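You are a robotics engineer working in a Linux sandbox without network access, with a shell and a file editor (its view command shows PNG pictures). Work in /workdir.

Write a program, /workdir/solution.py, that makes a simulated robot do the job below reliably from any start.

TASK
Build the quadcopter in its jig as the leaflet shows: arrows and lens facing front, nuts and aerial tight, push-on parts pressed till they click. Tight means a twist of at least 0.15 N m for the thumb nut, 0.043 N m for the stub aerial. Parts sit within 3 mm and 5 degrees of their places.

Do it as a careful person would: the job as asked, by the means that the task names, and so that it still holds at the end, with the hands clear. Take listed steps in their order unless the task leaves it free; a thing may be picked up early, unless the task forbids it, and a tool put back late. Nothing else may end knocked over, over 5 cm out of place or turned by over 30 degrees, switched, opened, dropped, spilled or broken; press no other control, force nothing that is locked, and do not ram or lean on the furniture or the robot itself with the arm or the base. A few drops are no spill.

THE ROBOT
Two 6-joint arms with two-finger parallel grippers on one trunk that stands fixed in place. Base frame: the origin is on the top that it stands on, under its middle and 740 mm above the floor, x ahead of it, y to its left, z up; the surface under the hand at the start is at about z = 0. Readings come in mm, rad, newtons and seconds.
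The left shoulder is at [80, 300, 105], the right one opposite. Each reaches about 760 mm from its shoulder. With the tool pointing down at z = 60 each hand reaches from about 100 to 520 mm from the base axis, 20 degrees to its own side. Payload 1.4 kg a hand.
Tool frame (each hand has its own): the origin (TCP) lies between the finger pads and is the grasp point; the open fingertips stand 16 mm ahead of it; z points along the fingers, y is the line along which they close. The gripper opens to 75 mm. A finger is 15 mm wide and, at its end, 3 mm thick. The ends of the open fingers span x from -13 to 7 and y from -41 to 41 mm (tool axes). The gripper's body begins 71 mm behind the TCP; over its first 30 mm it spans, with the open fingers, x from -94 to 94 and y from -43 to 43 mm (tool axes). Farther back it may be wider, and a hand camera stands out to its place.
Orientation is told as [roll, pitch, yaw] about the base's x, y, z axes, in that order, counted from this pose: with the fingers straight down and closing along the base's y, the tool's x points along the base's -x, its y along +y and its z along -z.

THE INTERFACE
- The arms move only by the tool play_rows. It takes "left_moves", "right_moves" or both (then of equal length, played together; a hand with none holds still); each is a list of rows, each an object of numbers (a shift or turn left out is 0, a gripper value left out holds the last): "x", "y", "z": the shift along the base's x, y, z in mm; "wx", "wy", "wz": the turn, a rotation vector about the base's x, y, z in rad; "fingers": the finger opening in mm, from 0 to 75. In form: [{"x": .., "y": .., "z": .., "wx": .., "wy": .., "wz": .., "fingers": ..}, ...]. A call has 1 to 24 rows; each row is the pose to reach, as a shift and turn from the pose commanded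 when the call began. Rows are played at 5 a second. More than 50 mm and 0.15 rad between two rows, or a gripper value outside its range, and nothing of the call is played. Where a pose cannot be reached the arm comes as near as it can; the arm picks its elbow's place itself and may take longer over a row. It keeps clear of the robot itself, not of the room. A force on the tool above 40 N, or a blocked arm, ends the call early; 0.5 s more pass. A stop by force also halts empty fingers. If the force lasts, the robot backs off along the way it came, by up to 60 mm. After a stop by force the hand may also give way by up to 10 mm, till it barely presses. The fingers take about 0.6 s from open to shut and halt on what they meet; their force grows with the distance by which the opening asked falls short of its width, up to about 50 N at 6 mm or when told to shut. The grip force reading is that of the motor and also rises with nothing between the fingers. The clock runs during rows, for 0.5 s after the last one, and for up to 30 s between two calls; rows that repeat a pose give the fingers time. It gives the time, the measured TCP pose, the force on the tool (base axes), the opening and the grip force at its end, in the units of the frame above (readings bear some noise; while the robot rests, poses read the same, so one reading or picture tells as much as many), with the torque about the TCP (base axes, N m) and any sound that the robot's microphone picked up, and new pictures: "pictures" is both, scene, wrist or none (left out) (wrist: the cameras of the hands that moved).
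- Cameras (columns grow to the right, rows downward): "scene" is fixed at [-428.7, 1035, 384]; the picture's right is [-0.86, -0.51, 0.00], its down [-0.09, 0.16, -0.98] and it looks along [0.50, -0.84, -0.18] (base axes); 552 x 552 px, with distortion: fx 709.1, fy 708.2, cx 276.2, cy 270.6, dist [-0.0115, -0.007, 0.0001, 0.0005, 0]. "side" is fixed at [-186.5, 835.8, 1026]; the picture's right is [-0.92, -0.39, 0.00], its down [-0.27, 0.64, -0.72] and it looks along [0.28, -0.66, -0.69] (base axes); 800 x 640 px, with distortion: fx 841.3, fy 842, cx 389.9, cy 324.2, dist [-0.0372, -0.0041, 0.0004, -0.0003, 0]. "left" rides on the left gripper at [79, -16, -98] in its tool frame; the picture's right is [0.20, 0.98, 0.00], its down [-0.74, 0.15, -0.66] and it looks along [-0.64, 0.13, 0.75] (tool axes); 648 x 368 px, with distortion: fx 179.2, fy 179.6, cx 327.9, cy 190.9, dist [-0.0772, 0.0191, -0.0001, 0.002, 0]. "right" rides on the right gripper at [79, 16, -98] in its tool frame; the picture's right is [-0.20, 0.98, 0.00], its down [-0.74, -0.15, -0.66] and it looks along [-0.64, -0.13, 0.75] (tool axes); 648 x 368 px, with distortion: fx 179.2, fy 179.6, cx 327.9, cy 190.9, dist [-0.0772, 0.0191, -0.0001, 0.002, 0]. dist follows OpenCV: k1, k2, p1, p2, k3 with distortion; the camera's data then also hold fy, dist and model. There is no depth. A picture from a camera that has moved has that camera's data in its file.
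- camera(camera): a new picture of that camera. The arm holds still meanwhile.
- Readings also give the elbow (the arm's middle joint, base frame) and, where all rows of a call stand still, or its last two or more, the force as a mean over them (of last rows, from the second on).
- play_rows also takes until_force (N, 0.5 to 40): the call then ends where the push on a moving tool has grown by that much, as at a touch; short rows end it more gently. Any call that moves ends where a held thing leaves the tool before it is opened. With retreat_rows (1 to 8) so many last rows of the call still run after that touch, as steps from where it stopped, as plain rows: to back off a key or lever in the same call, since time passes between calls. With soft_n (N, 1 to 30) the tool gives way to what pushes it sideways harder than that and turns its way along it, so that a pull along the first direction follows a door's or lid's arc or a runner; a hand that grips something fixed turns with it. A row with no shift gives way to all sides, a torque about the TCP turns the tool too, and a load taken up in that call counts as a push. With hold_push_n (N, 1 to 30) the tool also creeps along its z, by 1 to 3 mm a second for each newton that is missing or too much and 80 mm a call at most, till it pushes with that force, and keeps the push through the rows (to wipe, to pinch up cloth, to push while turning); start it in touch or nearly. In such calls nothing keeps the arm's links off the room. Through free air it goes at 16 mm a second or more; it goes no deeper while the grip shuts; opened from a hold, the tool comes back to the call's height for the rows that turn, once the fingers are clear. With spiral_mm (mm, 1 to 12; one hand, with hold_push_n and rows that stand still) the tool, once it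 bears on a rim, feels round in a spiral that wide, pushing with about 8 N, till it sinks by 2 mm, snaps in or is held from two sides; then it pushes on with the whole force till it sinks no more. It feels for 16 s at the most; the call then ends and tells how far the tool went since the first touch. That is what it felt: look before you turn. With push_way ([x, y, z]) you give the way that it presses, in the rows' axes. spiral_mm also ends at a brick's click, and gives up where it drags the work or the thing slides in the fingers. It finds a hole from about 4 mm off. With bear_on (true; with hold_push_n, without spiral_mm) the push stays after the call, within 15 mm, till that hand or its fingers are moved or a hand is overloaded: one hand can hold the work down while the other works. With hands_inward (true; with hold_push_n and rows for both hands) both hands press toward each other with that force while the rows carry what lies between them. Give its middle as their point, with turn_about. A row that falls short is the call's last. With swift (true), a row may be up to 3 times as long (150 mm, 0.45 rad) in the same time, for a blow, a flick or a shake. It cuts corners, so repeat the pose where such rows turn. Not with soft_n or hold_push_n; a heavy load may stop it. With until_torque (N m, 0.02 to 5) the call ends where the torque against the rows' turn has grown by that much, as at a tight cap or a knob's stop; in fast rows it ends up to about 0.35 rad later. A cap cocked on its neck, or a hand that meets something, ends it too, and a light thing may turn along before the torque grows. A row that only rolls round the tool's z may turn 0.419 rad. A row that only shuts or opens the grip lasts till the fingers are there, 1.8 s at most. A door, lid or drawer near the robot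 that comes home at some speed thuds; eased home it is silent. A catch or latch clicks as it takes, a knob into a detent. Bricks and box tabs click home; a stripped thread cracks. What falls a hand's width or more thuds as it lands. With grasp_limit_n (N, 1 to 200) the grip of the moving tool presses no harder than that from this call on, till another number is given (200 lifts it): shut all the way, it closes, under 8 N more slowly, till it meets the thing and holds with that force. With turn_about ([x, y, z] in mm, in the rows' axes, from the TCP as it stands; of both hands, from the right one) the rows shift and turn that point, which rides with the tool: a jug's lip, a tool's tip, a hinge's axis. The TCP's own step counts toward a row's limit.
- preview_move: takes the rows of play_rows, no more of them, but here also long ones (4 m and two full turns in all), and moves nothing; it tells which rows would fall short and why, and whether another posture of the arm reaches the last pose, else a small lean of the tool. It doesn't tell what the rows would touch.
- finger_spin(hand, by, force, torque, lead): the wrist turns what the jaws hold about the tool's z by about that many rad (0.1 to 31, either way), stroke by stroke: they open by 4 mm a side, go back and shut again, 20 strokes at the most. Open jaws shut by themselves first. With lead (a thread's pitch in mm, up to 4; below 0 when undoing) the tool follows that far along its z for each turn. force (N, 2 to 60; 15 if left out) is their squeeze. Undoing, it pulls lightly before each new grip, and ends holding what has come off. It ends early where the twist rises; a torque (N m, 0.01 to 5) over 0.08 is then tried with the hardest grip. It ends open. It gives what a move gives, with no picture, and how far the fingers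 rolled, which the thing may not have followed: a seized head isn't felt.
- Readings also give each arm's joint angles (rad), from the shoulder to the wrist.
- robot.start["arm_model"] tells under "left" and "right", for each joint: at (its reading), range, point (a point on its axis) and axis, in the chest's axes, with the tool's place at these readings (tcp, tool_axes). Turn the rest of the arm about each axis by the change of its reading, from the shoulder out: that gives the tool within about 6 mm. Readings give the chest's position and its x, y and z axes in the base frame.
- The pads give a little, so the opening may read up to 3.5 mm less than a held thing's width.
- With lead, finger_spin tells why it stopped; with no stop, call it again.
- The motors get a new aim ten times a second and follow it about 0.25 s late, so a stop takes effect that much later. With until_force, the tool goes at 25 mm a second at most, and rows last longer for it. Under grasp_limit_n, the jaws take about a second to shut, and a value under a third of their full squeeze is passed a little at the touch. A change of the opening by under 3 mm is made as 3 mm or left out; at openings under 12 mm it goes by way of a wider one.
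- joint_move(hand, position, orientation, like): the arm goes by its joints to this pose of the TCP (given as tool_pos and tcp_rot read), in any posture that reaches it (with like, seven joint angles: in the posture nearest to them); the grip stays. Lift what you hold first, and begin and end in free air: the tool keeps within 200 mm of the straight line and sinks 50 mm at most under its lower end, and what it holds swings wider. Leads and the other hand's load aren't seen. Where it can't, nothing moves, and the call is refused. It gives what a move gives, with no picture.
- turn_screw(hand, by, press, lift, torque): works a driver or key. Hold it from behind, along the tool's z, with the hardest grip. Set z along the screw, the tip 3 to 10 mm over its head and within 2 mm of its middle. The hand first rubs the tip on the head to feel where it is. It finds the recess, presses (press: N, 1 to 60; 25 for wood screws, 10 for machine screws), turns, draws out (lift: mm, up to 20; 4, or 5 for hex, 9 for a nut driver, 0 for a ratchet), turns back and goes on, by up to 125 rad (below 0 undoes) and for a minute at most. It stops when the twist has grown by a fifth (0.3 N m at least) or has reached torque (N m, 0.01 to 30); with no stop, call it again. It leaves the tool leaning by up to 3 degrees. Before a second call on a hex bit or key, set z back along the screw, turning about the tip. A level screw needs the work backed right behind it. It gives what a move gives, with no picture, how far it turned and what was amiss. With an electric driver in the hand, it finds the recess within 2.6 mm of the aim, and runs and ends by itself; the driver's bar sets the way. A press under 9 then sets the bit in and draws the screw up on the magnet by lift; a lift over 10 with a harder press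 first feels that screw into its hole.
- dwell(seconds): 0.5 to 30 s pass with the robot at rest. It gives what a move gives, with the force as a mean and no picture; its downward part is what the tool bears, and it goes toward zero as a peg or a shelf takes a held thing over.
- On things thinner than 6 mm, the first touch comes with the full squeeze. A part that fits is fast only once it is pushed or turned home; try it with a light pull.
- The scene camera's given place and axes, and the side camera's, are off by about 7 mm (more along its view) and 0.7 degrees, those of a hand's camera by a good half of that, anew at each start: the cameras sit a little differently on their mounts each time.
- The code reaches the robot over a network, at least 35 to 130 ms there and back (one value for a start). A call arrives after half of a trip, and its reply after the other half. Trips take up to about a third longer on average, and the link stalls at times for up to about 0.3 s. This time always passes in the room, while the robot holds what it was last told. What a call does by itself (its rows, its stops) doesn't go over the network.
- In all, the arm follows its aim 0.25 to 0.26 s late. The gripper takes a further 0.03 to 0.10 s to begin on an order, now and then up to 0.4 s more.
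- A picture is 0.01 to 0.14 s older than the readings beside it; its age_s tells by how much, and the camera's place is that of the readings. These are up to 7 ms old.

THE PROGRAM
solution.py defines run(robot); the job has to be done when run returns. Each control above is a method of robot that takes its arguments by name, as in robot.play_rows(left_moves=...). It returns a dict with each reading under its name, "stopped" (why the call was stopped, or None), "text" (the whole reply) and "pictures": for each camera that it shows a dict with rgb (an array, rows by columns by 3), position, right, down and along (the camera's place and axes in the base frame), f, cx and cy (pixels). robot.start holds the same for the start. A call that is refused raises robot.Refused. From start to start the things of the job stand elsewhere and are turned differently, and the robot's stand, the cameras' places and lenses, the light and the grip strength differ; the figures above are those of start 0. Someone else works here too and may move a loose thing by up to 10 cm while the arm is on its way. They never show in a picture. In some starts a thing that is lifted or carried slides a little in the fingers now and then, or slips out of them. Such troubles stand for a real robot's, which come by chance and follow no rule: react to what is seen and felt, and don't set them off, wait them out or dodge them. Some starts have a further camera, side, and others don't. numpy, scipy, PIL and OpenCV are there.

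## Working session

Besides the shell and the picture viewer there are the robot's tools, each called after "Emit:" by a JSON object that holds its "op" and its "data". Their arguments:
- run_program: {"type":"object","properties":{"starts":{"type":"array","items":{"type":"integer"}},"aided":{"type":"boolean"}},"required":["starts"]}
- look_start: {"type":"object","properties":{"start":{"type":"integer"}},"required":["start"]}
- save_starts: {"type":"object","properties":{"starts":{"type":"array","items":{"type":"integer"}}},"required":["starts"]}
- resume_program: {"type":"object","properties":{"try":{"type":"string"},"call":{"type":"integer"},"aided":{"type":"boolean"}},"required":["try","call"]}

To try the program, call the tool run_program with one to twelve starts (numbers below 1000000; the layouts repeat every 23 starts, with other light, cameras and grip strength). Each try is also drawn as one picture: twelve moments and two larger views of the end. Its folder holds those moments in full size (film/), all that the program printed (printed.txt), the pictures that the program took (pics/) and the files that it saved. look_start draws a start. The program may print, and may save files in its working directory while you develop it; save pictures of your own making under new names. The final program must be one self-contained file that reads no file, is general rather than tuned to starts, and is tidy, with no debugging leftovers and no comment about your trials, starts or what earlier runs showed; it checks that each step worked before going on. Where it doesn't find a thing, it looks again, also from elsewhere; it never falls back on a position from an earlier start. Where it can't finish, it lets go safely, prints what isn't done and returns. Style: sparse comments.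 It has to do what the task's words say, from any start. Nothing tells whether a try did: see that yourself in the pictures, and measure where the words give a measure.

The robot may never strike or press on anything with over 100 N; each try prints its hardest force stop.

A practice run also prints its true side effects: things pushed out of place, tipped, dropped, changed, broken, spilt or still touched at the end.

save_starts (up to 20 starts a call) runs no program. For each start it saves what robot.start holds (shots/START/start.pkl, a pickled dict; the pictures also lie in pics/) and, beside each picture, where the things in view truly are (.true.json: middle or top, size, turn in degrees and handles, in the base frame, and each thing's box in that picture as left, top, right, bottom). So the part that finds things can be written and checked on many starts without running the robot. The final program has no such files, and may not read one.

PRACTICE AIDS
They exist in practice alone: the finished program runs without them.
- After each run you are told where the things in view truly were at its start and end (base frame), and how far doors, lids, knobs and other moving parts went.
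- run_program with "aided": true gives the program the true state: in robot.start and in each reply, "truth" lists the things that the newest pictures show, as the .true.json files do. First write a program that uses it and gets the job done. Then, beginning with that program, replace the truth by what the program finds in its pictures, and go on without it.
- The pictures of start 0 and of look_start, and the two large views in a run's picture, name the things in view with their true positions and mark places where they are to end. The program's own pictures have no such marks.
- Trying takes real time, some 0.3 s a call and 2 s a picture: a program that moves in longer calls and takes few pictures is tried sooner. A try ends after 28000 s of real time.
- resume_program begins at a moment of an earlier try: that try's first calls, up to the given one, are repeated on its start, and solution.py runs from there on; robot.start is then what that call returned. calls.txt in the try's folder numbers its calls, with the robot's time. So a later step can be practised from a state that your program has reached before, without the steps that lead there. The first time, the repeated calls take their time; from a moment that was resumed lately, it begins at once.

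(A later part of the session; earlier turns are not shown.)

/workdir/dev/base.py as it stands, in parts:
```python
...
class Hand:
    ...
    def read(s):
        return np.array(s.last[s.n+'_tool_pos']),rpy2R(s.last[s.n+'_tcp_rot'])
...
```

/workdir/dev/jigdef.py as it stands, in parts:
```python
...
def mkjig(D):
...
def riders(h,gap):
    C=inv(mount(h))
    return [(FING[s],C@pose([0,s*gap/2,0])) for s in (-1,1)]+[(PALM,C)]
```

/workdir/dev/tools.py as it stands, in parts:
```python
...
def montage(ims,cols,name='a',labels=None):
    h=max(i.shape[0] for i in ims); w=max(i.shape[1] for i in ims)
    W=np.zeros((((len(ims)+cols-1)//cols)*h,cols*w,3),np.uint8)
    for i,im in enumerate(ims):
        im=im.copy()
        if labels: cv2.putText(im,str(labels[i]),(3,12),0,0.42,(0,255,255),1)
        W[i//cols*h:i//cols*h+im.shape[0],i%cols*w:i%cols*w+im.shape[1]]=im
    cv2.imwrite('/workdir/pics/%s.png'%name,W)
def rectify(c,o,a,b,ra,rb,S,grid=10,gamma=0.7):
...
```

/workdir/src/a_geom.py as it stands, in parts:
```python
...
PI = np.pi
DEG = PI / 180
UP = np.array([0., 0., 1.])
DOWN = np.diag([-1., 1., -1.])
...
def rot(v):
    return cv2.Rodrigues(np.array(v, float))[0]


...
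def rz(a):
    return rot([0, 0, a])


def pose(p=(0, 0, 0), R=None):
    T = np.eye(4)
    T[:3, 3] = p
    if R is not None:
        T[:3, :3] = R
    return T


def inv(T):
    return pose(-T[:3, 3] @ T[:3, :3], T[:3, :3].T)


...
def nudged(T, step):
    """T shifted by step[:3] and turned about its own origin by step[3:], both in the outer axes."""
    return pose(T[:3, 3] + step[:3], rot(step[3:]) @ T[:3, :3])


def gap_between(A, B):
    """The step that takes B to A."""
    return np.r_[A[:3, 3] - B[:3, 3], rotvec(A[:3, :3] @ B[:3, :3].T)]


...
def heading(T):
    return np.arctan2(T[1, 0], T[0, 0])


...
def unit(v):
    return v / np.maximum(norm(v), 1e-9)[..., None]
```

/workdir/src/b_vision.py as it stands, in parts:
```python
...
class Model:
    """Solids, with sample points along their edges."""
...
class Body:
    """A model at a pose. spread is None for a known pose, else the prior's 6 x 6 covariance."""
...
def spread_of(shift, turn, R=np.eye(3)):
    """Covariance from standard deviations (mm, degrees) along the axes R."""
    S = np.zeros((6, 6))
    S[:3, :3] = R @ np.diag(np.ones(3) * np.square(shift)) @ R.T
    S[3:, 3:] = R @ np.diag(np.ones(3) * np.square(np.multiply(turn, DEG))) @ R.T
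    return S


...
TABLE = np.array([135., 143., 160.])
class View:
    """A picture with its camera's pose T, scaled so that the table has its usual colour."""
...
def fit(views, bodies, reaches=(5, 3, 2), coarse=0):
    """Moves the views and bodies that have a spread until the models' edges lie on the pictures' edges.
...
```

```bash
cd /workdir; python3 - <<'EOF'
import pickle,numpy as np
np.set_printoptions(precision=1,suppress=True,linewidth=200)
M=pickle.load(open('runs/006_start0/steps.pkl','rb'))
for ax in range(4):
    m=[x for x in M if x[0]==ax]
    c=np.array([x[1] for x in m])-[350,-150,100]; p=np.array([x[2] for x in m])-[350,-150,100]
    print('axis',ax); print('cmd',c[:,ax%3]); 
    for k in range(3): print('xyz'[k],p[:,k])
    print('pitch',np.array([x[3][1] for x in m])*57.3)
    print('f',np.array([x[4][ax%3] for x in m]))
print(M[1][5]-M[0][5])
L=pickle.load(open('runs/006_start0/log.pkl','rb'))
print([(i,e['tag']) for i,e in enumerate(L)])
EOF
cat > dev/t.py <<'EOF'
for f in ['src/a_geom.py','src/b_vision.py','dev/tools.py','dev/jigdef.py']: exec(open(f).read())
L=pickle.load(open('runs/006_start0/log.pkl','rb'))
C=dict([('puck',[421,-238,12]),('prop',[472,-350,9]),('fc',[548,-389,5]),('dome',[246,-215,20]),('board',[108,-134,10]),('aerial',[364,319,7]),('battery',[489,198,13]),('arm',[396,188,10]),('nut',[295,269,10]),('cam',[160,114,12])])
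def crops(tags,name,n=6,W=260):
    ims=[];lab=[]
    for t,half in tags:
        es=[(i,e) for i,e in enumerate(L) if e['tag']==t][:n]
        for i,e in es:
            v=View(e['pic']); c=np.array(C[t],float)+([-12,15,0] if e['hand']=='right' else [-8,3,0])*np.array(0)
            d=unit(c-v.T[:3,3]); a=unit(np.cross(d,UP)); b=np.cross(d,a)
            ims.append(rectify(v,c,a,b,(-half,half),(-half,half),W/2/half,0,0.75)); lab.append(i)
        ims+=[np.zeros((W,W,3),np.uint8)]*(n-len(es)); lab+=['']*(n-len(es))
    montage(ims,n,name,lab)
crops([('puck',38),('prop',58),('fc',38),('dome',52),('board',65)],'a')
crops([('aerial',42),('battery',50),('arm',65),('nut',36),('cam',36)],'b')
EOF
python3 dev/t.py
```

```text
axis 0
cmd [ 1.  2.  3.  4.  5.  6.  7.  8.  7.  6.  5.  4.  3.  2.  1.  0. -1. -2. -3. -4. -5. -6. -7. -8. -7. -6. -5. -4. -3. -2. -1.  0.]
x [ 0.7  0.8  2.   2.7  3.7  5.   5.7  7.6  7.7  6.3  4.3  4.2  2.9  1.5  0.8 -1.1 -1.1 -2.3 -3.7 -4.2 -5.4 -6.1 -7.2 -8.6 -8.5 -7.2 -6.6 -6.3 -4.5 -3.2 -1.6 -1.3]
y [-1.1 -1.  -0.7  0.  -0.3 -0.1  0.5  1.   1.3  1.1  0.6  0.5  0.4 -0.1  0.2 -0.1 -0.4  0.4 -0.4 -0.5  0.1 -0.3 -0.7 -0.1 -0.3 -0.4  0.3  0.6  0.5  0.7  1.7  1.6]
z [ 0.1  0.2  0.9  0.4  0.4  1.   0.4  1.   1.   0.  -1.3 -1.3 -1.5 -1.6 -1.3 -1.6 -1.7 -1.2 -1.  -0.9 -0.9 -0.8 -0.9 -0.8 -0.9 -0.4  0.6  0.7  0.7  0.5  1.   0.9]
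pitch [ 0.4  0.4  0.2  0.2  0.2  0.   0.  -0.1 -0.1  0.1  0.4  0.5  0.5  0.5  0.6  0.6  0.6  0.5  0.5  0.6  0.6  0.7  0.7  0.7  0.7  0.4  0.3  0.2  0.1  0.1  0.   0. ]
f [-0.1  0.4 -0.2 -0.1 -0.9 -1.5 -0.8 -0.8  0.2  0.3  0.   1.2  0.9  1.   1.4  1.9  0.9  1.7  1.6  1.1  0.7 -0.2 -0.1  1.   0.   1.8 -1.  -1.2 -1.4 -0.7 -1.5 -0.3]
axis 1
cmd [ 1.  2.  3.  4.  5.  6.  7.  8.  7.  6.  5.  4.  3.  2.  1.  0. -1. -2. -3. -4. -5. -6. -7. -8. -7. -6. -5. -4. -3. -2. -1.  0.]
x [-1.1 -0.5 -0.5 -0.2 -1.  -0.4 -0.6 -0.1 -0.1  0.2  0.6  0.1  0.3  0.5  0.4  0.5  1.4  1.4 -0.4 -0.6 -0.7 -0.2 -0.5 -0.6 -0.6 -0.8 -1.1 -1.1 -1.2 -1.9 -1.  -0.8]
y [ 2.2  2.5  3.2  3.6  4.3  5.4  6.5  6.9  6.9  6.6  5.7  5.4  5.2  4.1  3.3  2.4  0.8  0.5 -1.8 -1.7 -3.5 -4.1 -5.8 -5.7 -5.7 -5.4 -4.8 -4.3 -4.3 -3.2 -1.6 -0.4]
z [ 0.5  0.8  0.7  0.3  0.3  0.4 -0.4  0.3  0.3  0.3  0.5  0.  -0.2 -0.1 -0.6 -0.6 -0.6 -0.7 -1.6 -1.5 -1.5 -1.5 -1.9 -1.9 -1.9 -2.  -1.4 -1.8 -1.6 -1.3 -0.5 -0.1]
pitch [ 0.  -0.1 -0.1  0.   0.1 -0.1  0.  -0.1 -0.1 -0.2 -0.2 -0.1  0.   0.   0.1  0.1  0.1  0.1  0.4  0.4  0.5  0.4  0.5  0.5  0.5  0.5  0.5  0.5  0.5  0.5  0.2  0.1]
f [ 0.1 -0.8  0.3 -0.1  0.5 -0.6 -0.2 -0.9 -1.3  0.3  1.2  0.4  0.4 -0.1  1.1  0.  -0.2  1.3 -0.7  0.2 -0.2  1.5 -0.9  0.8  1.1  0.6 -0.6 -0.3 -0.6 -1.4 -0.2  0.2]
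axis 2
cmd [ 1.  2.  3.  4.  5.  6.  7.  8.  7.  6.  5.  4.  3.  2.  1.  0. -1. -2. -3. -4. -5. -6. -7. -8. -7. -6. -5. -4. -3. -2. -1.  0.]
x [-0.3 -0.3  0.2 -0.2  0.2 -0.2  0.4  0.3  0.7  0.2  0.2  0.1 -0.2  0.5  0.5  0.  -0.4 -0.1 -0.2 -0.3 -0.5 -0.5 -0.1 -0.3 -0.4 -0.5 -1.2 -0.2  0.5  0.1  0.8  0. ]
y [-0.2 -0.2  0.2  0.   0.  -0.3  0.4 -0.1  0.2  0.2  0.3  0.2 -0.1  0.5  0.1  0.6  0.1  0.2  0.   0.5  0.   0.1  0.5  0.  -0.1  0.   0.1 -0.1  0.5  0.2  0.7  0.3]
z [ 0.7  1.2  2.7  2.9  4.8  5.2  6.7  8.1  7.8  6.9  6.8  6.   5.   4.4  3.3  2.2  0.8  0.2 -1.  -1.9 -3.4 -3.6 -5.2 -5.7 -5.7 -5.6 -5.8 -4.6 -3.9 -3.2 -1.6 -0.8]
pitch [ 0.   0.  -0.1  0.  -0.1  0.  -0.1 -0.1 -0.2 -0.1 -0.1  0.   0.  -0.1 -0.1 -0.1  0.1  0.   0.   0.   0.1  0.1  0.   0.   0.   0.   0.2  0.  -0.1  0.  -0.2  0. ]
f [-0.2 -0.3 -0.6  0.1  0.3  0.1  0.  -1.2 -0.9  0.5  0.2 -0.1  0.9  0.4  0.8  1.4  1.   0.1  1.3  1.4  1.   0.3  0.9  1.2  0.5 -0.3 -1.4 -0.7 -0.4 -0.7  0.  -0.5]
axis 3
cmd [0. 0. 0.]
x [0.4 0.4 0.5]
y [0.6 0.6 0.7]
z [-0.8 -0.8 -0.7]
pitch [-0.1 -0.1 -0.1]
f [-0.5 -0.9  0.5]
0.8000000000000003
[(0, 'puck'), (1, 'puck'), (2, 'puck'), (3, 'puck'), (4, 'puck'), (5, 'puck'), (6, 'puck'), (7, 'prop'), (8, 'prop'), (9, 'prop'), (10, 'prop'), (11, 'prop'), (12, 'prop'), (13, 'prop'), (14, 'fc'), (15, 'fc'), (16, 'fc'), (17, 'fc'), (18, 'fc'), (19, 'dome'), (20, 'dome'), (21, 'dome'), (22, 'dome'), (23, 'dome'), (24, 'dome'), (25, 'dome'), (26, 'board'), (27, 'board'), (28, 'board'), (29, 'aerial'), (30, 'aerial'), (31, 'aerial'), (32, 'aerial'), (33, 'aerial'), (34, 'aerial'), (35, 'aerial'), (36, 'battery'), (37, 'battery'), (38, 'battery'), (39, 'battery'), (40, 'battery'), (41, 'battery'), (42, 'arm'), (43, 'arm'), (44, 'arm'), (45, 'arm'), (46, 'arm'), (47, 'arm'), (48, 'arm'), (49, 'nut'),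 (50, 'nut'), (51, 'nut'), (52, 'nut'), (53, 'nut'), (54, 'nut'), (55, 'nut'), (56, 'cam'), (57, 'cam'), (58, 'cam'), (59, 'cam'), (60, 'cam'), (61, 'cam')]
```

View /workdir/pics/a.png

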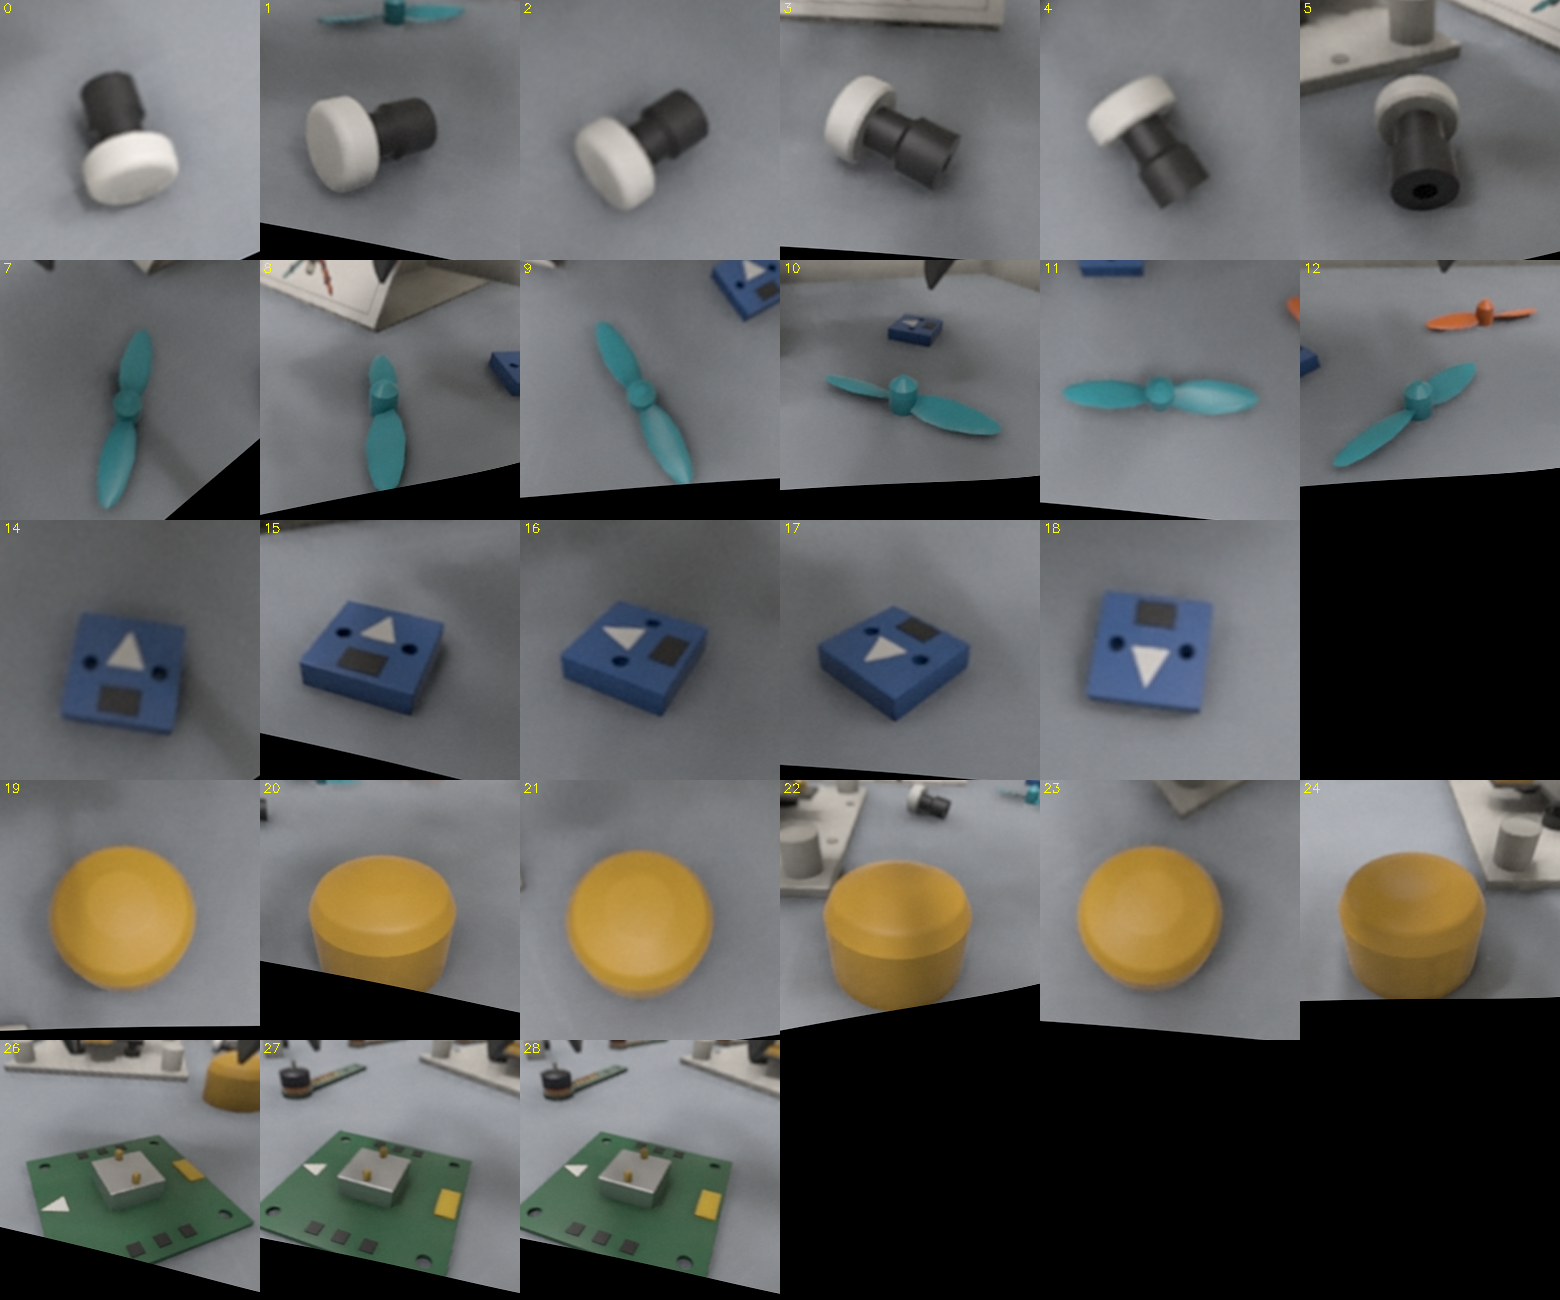

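View /workdir/pics/b.png

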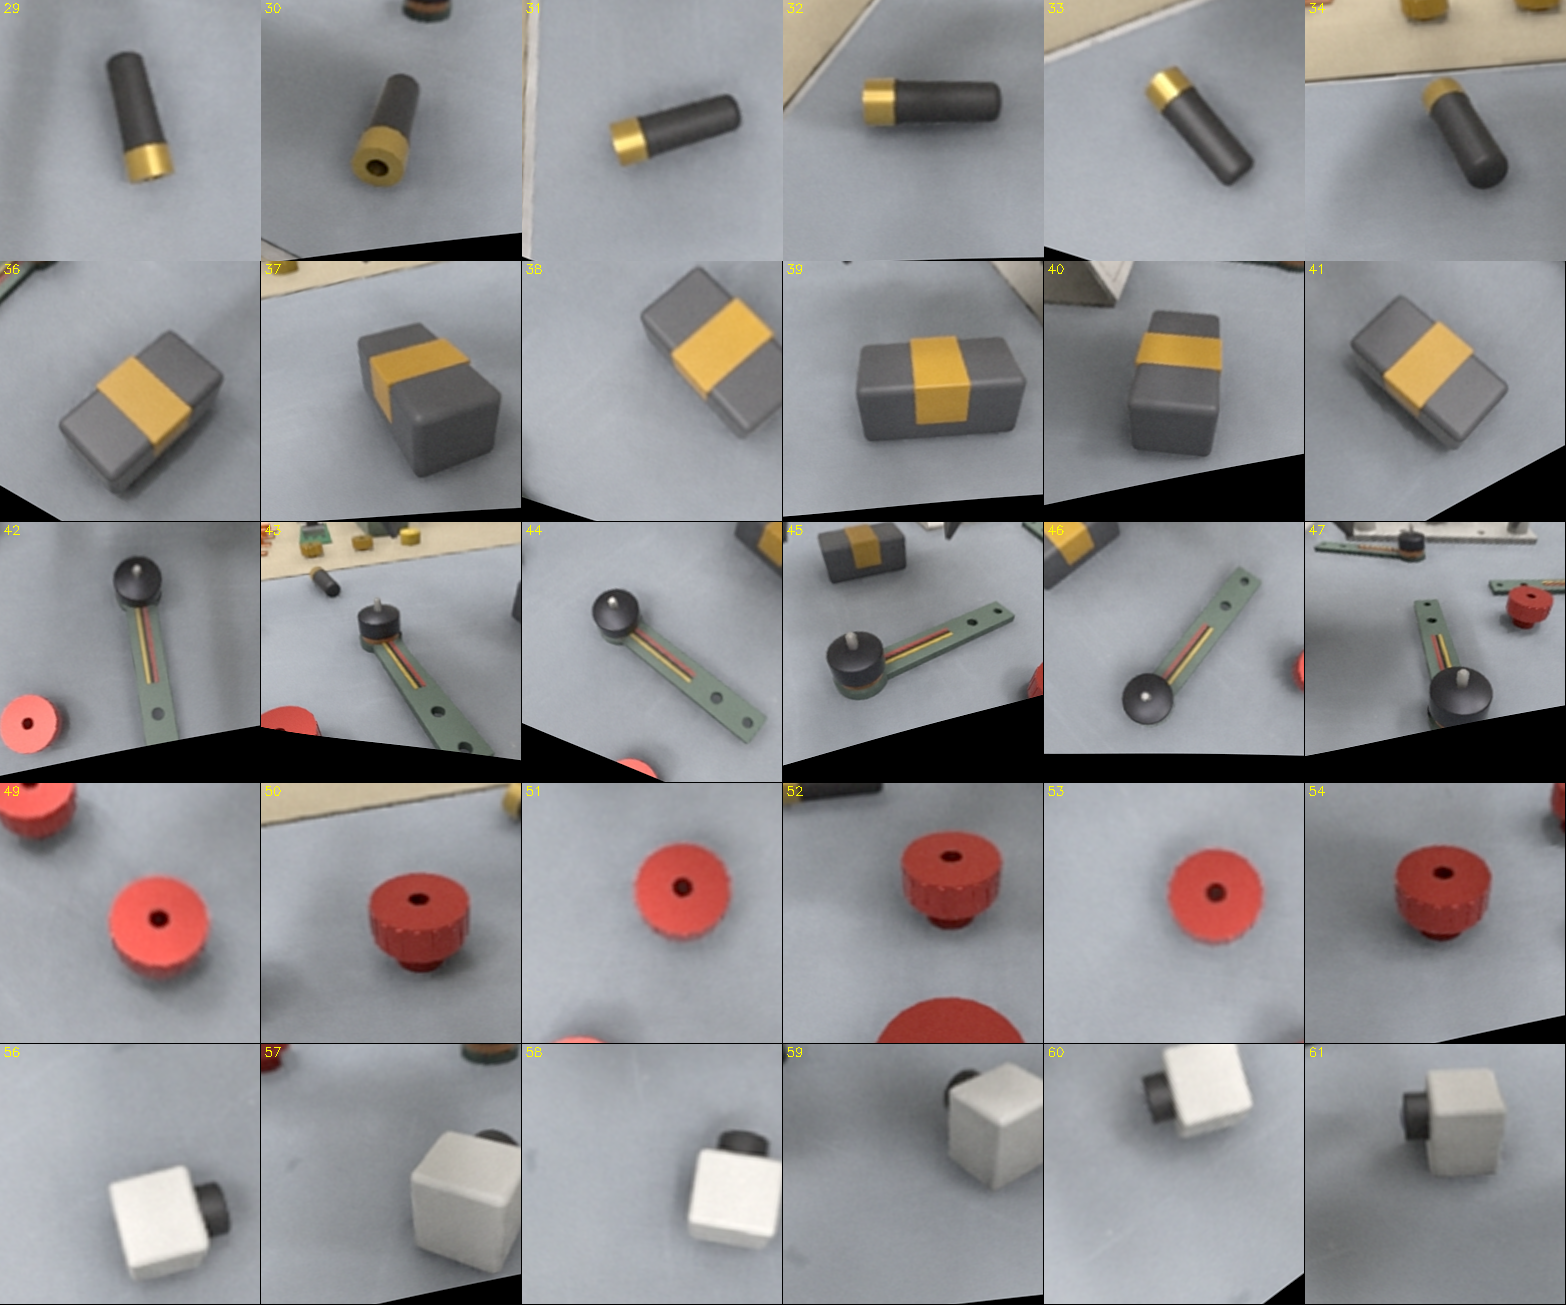

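```bash
cd /workdir; cat > src/d_kin.py <<'EOF'

# ---------------------------------------------------------------- the arms' geometry

SHOULDER = {'left': np.array([60., 300., 0.]), 'right': np.array([60., -300., 0.])}
JOINT_LOW = np.array([-2.58, -1.536, 0.035, -1.536, 0.035, -2.059])
JOINT_HIGH = np.array([2.58, 2.059, 3.054, 1.536, 3.107, 2.059])
JOINT_ZERO = np.array([0, 0, PI / 2, PI / 2, PI / 2, 0])
JOINT_AT = np.array([(0, 0, 0), (20, 0, 105), (0, 0, 264), (245, 0, 60), (0, 0, -74), (0, 0, 0)], float)
JOINT_AXIS = np.array([(0, 0, 1), (0, 1, 0), (0, 1, 0), (0, 1, 0), (-1, 0, 0), (0, 0, -1)], float)
LINK_MASS = np.array([0, 1.47, 0.98, 0.47, 0.4, 0.75])
LINK_MIDDLE = np.array([(0, 0, 0), (0, 0, 130), (120, 0, 55), (45, 0, -55), (0, 0, -5), (-5, 0, -75)], float)
FLANGE = pose((-44, 0, -166.3), DOWN)
MOUNT = {'left': pose((78.7, -16.4, -98.1), rot([-0.5995, -0.4875, 1.3028])),
         'right': pose((78.7, 16.4, -98.1), rot([-0.5150, -0.6317, 1.6894]))}


def links(side, q):
    T, frames = pose(SHOULDER[side]), []
    for at, axis, a in zip(JOINT_AT, JOINT_AXIS, q - JOINT_ZERO):
        T = T @ pose(at, rot(axis * a))
        frames.append(T)
    return np.array(frames)


def forward(side, q):
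    return links(side, q)[-1] @ FLANGE


def joints(side, T):
    """Joint angles for one or many tool poses; NaN where the arm is too short."""
    R = T[..., :3, :3]
    wrist = T[..., :3, 3] - 44 * R[..., 0] - 166.3 * R[..., 2] - SHOULDER[side]
    turn = np.arctan2(wrist[..., 1], wrist[..., 0])
    c, s = np.cos(turn)[..., None], np.sin(turn)[..., None]
    out, across, up = c * R[..., 0, :] + s * R[..., 1, :], c * R[..., 1, :] - s * R[..., 0, :], R[..., 2, :]
    pitch = np.arctan2(-out[..., 2], -up[..., 2])
    swing = np.arcsin(np.clip(across[..., 2], -1, 1))
    roll = np.arctan2(-across[..., 0], across[..., 1])
    u = np.hypot(wrist[..., 0], wrist[..., 1]) + 74 * np.sin(pitch) - 20
    v = wrist[..., 2] + 74 * np.cos(pitch) - 105
    d, upper, fore = np.hypot(u, v), 264., np.hypot(245, 60)
    with np.errstate(invalid='ignore'):
        lift = np.arctan2(u, v) - np.arccos((upper ** 2 + d * d - fore ** 2) / (2 * upper * d))
        bend = PI - np.arccos((upper ** 2 + fore ** 2 - d * d) / (2 * upper * fore)) + np.arctan2(60, 245)
    return np.stack([turn, lift, bend, pitch + PI - lift - bend, PI / 2 - swing, roll], -1)


def slack(side, T):
    """How far (rad) the pose is from a joint's end or from full stretch."""
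    q = joints(side, T)
    room = np.minimum(np.minimum(q - JOINT_LOW, JOINT_HIGH - q).min(-1), (q[..., 2] - 0.42) / 2)
    return np.nan_to_num(room, nan=-1.0)


def gravity_torques(side, q):
    frames = links(side, q)
    middles = np.einsum('nij,nj->ni', frames[:, :3, :3], LINK_MIDDLE) + frames[:, :3, 3]
    moment = np.cumsum((middles * LINK_MASS[:, None])[::-1], 0)[::-1]
    lever = moment - frames[:, :3, 3] * np.cumsum(LINK_MASS[::-1])[::-1, None]
    axes = np.einsum('nij,nj->ni', frames[:, :3, :3], JOINT_AXIS)
    return (np.cross(lever, [0, 0, -9.81e-3]) * axes).sum(1)

EOF
cat > dev/t.py <<'EOF'
for f in ['src/a_geom.py','src/b_vision.py','src/d_kin.py','dev/tools.py','dev/jigdef.py']: exec(open(f).read())
from scipy.optimize import least_squares
L=[e for e in pickle.load(open('runs/005_start0/log.pkl','rb')) if e['tag']=='jig']
for e in L[::8]:
    h=e['hand']; T=View(e['pic']).told@inv(MOUNT[h]); q=joints(h,T); print(q,np.array(e[h+'_joint angles'])[[0,1,3,4,5,6]],gap_between(forward(h,q),T).round(3),T[:3,3]-e[h+'_tool_pos'])
D,Ts=pickle.load(open('dev/jigT2.pkl','rb')); D.update(b0=0,tz0=21.7)
M=Model(mkjig(D)); J0=pose([381,-81,0],rz(-0.04))
data=[]
for i,(e,T) in enumerate(zip(L,Ts)):
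    h=e['hand']; q=joints(h,View(e['pic']).told@inv(MOUNT[h])); data.append([h,q,gravity_torques(h,q),inv(J0)@T,h=='right' or i in (28,29,35)])
def cam(x,h,q):
    y=x[:18] if h=='left' else x[18:36]
    return forward(h,q+y[:6]+y[6:12]*gravity_torques(h,q))@nudged(MOUNT[h],y[12:18])
def jig(x): return nudged(J0,np.r_[x[36:39],0,0,x[39]])
def res(x):
    r=[]
    for h,q,tau,T,ok in data:
        if ok: d=gap_between(jig(x)@T,cam(x,h,q)); r+=list(d[:3]/0.4)+list(d[3:]/DEG/0.1)
    return np.r_[r,x/pr]
pr=np.array(([0.05]*6+[0.003,0.002,0.003,0.01,0.01,0.003]+[3]*3+[0.007]*3)*2+[30,30,5,0.1])
x=np.zeros(40)
for it in range(2):
    s=least_squares(res,x,x_scale=pr); x=s.x
    print('rms',(s.fun[:-40].reshape(-1,6)*[.4,.4,.4,.1,.1,.1]).std(0))
    for y in (x[:18],x[18:36]): print(' off',y[:6]/DEG,'flex',y[6:12]/DEG,'mount',y[12:15],y[15:18]/DEG)
    print(jig(x)[:3,3],heading(jig(x))/DEG)
    if it: break
    for e,d in zip(L,data):
        if d[0]=='left':
            v=View(e['pic'],cam(x,d[0],d[1]),TABLE/[136,140,146]); v.riders=riders('left',75); v.spread=spread_of(4,1.5); b=[Body(M,jig(x))]
            fit([v],b,(6,4,2,2),coarse=10); print('%.2f'%b[0].support,end=' '); d[3]=inv(jig(x))@v.T; d[4]=b[0].support>0.5
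pickle.dump(x,open('dev/cal0.pkl','wb'))
EOF
python3 dev/t.py
```

```text
[ 0.58  0.23  1.67  0.97  1.91 -1.71] [0.58 0.24 1.67 0.97 1.91 1.71] [ 38.99 -72.84  27.76   1.1   -0.41  -2.61] [-0.44 -0.41  0.02]
[ 0.51  0.68  1.03  1.35  1.6  -0.59] [0.52 0.68 1.03 1.35 1.6  0.59] [ 23.9  -42.55   1.5   -0.1   -0.01   1.17] [-0.45 -0.13  0.07]
[0.52 0.37 1.5  0.99 1.29 0.54] [ 0.52  0.37  1.5   0.99  1.29 -0.54] [-24.53  35.61  12.     0.1    0.4   -0.99] [-0.35  0.07 -0.1 ]
[0.39 0.45 1.4  1.44 1.   1.88] [ 0.39  0.45  1.4   1.44  1.   -1.88] [-20.82  67.65  45.02   0.81  -1.15   2.1 ] [-0.52  0.06  0.1 ]
[-0.94  0.38  1.68  0.35  1.31  0.15] [0.94 0.38 1.68 0.34 1.83 0.15] [ 8.76  9.3   2.51  0.18 -0.11 -0.21] [ 0.27 -0.69  0.24]
rms [9.34 8.64 9.94 2.65 2.07 1.67]
 off [ -10.65    6.34  -41.21 -113.12   -9.25   -8.17] flex [  0.    -0.52   0.85  10.01 -38.5    0.3 ] mount [-176.27  -23.09 -136.57] [-26.38 123.47   1.63]
 off [  12.73   11.96 -111.92 -121.81   -1.83 -155.86] flex [ -0.    -0.01   7.91  -6.1  190.94  -0.21] mount [ -34.14  -82.3  -108.18] [-172.05   41.45   -0.11]
[280.84 -69.89 361.88] 6.442330012656078
0.12 0.15 0.11 0.70 0.08 0.10 0.11 0.13 0.10 0.15 0.20 0.13 0.10 rms [ 7.97 12.02  9.2   1.6   2.66  1.65]
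 off [-16.68 -28.37 -11.55  41.42 -17.85  35.19] flex [-0.   -0.56 -0.24  1.08  0.15  0.  ] mount [-19.11  -0.32 -31.61] [-0.65  0.44  0.8 ]
 off [  39.4    15.41  -88.16 -133.52   -1.9  -156.85] flex [ -0.    -0.11   5.28  -5.03 190.24  -0.24] mount [ -26.56  -83.12 -133.88] [-172.46   39.9    -0.03]
[168.51  48.69 295.12] 33.165424118399045
```

```bash
cd /workdir; sed -i 's/roll = np.arctan2(-across\[..., 0\], across\[..., 1\])/roll = np.arctan2(across[..., 0], across[..., 1])/' src/d_kin.py; sed -i 's/(78.7, -16.4, -98.1)/(78.4, -16.4, -98.1)/; s/(78.7, 16.4, -98.1)/(78.4, 16.4, -98.1)/' src/d_kin.py; python3 dev/t.py
```

```text
[0.58 0.24 1.67 0.97 1.91 1.71] [0.58 0.24 1.67 0.97 1.91 1.71] [-0. -0. -0.  0. -0. -0.] [-0.54 -0.14 -0.06]
[0.51 0.68 1.04 1.35 1.6  0.59] [0.52 0.68 1.03 1.35 1.6  0.59] [-0. -0.  0.  0. -0.  0.] [-0.74 -0.11  0.05]
[ 0.52  0.36  1.5   0.99  1.29 -0.54] [ 0.52  0.37  1.5   0.99  1.29 -0.54] [-0. -0.  0.  0.  0. -0.] [-0.49 -0.18 -0.21]
[ 0.39  0.45  1.4   1.44  1.   -1.88] [ 0.39  0.45  1.4   1.44  1.   -1.88] [-0.  0.  0. -0.  0. -0.] [-0.37 -0.14 -0.07]
[-0.94  0.38  1.68  0.34  1.31 -0.15] [0.94 0.38 1.68 0.34 1.83 0.15] [-0.  0.  0. -0. -0. -0.] [ 0.11 -0.54  0.03]
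rms [0.4  0.39 0.47 0.09 0.09 0.09]
 off [ 0.34  0.87 -0.31  3.79 -1.93  1.31] flex [-0.    0.07 -0.18 -0.68  0.24  0.  ] mount [-0.23  3.01 -1.22] [-0.09 -0.03 -0.09]
 off [ 1.36 -0.36 -0.38 -0.61  1.85 -2.28] flex [0.   0.03 0.12 0.24 0.06 0.01] mount [-0.02 -1.32 -0.59] [-0.22 -0.4   0.01]
[382.54 -78.02   1.15] 0.9728036707634882
0.66 0.72 0.71 0.70 0.57 0.59 0.64 0.74 0.75 0.77 0.67 0.74 0.69 rms [0.53 0.49 0.51 0.1  0.11 0.13]
 off [ 0.62  0.14 -0.65  3.05 -1.93  1.12] flex [-0.    0.03  0.1   0.03 -0.05 -0.01] mount [1.64 2.4  1.61] [-0.17  0.01 -0.08]
 off [ 1.87 -0.18 -0.71 -0.6   1.85 -2.21] flex [-0.    0.02  0.16  0.2   0.03  0.01] mount [-0.03 -1.3  -0.51] [-0.19 -0.4   0.01]
[380.95 -74.79   0.82] 1.411083777566811
```

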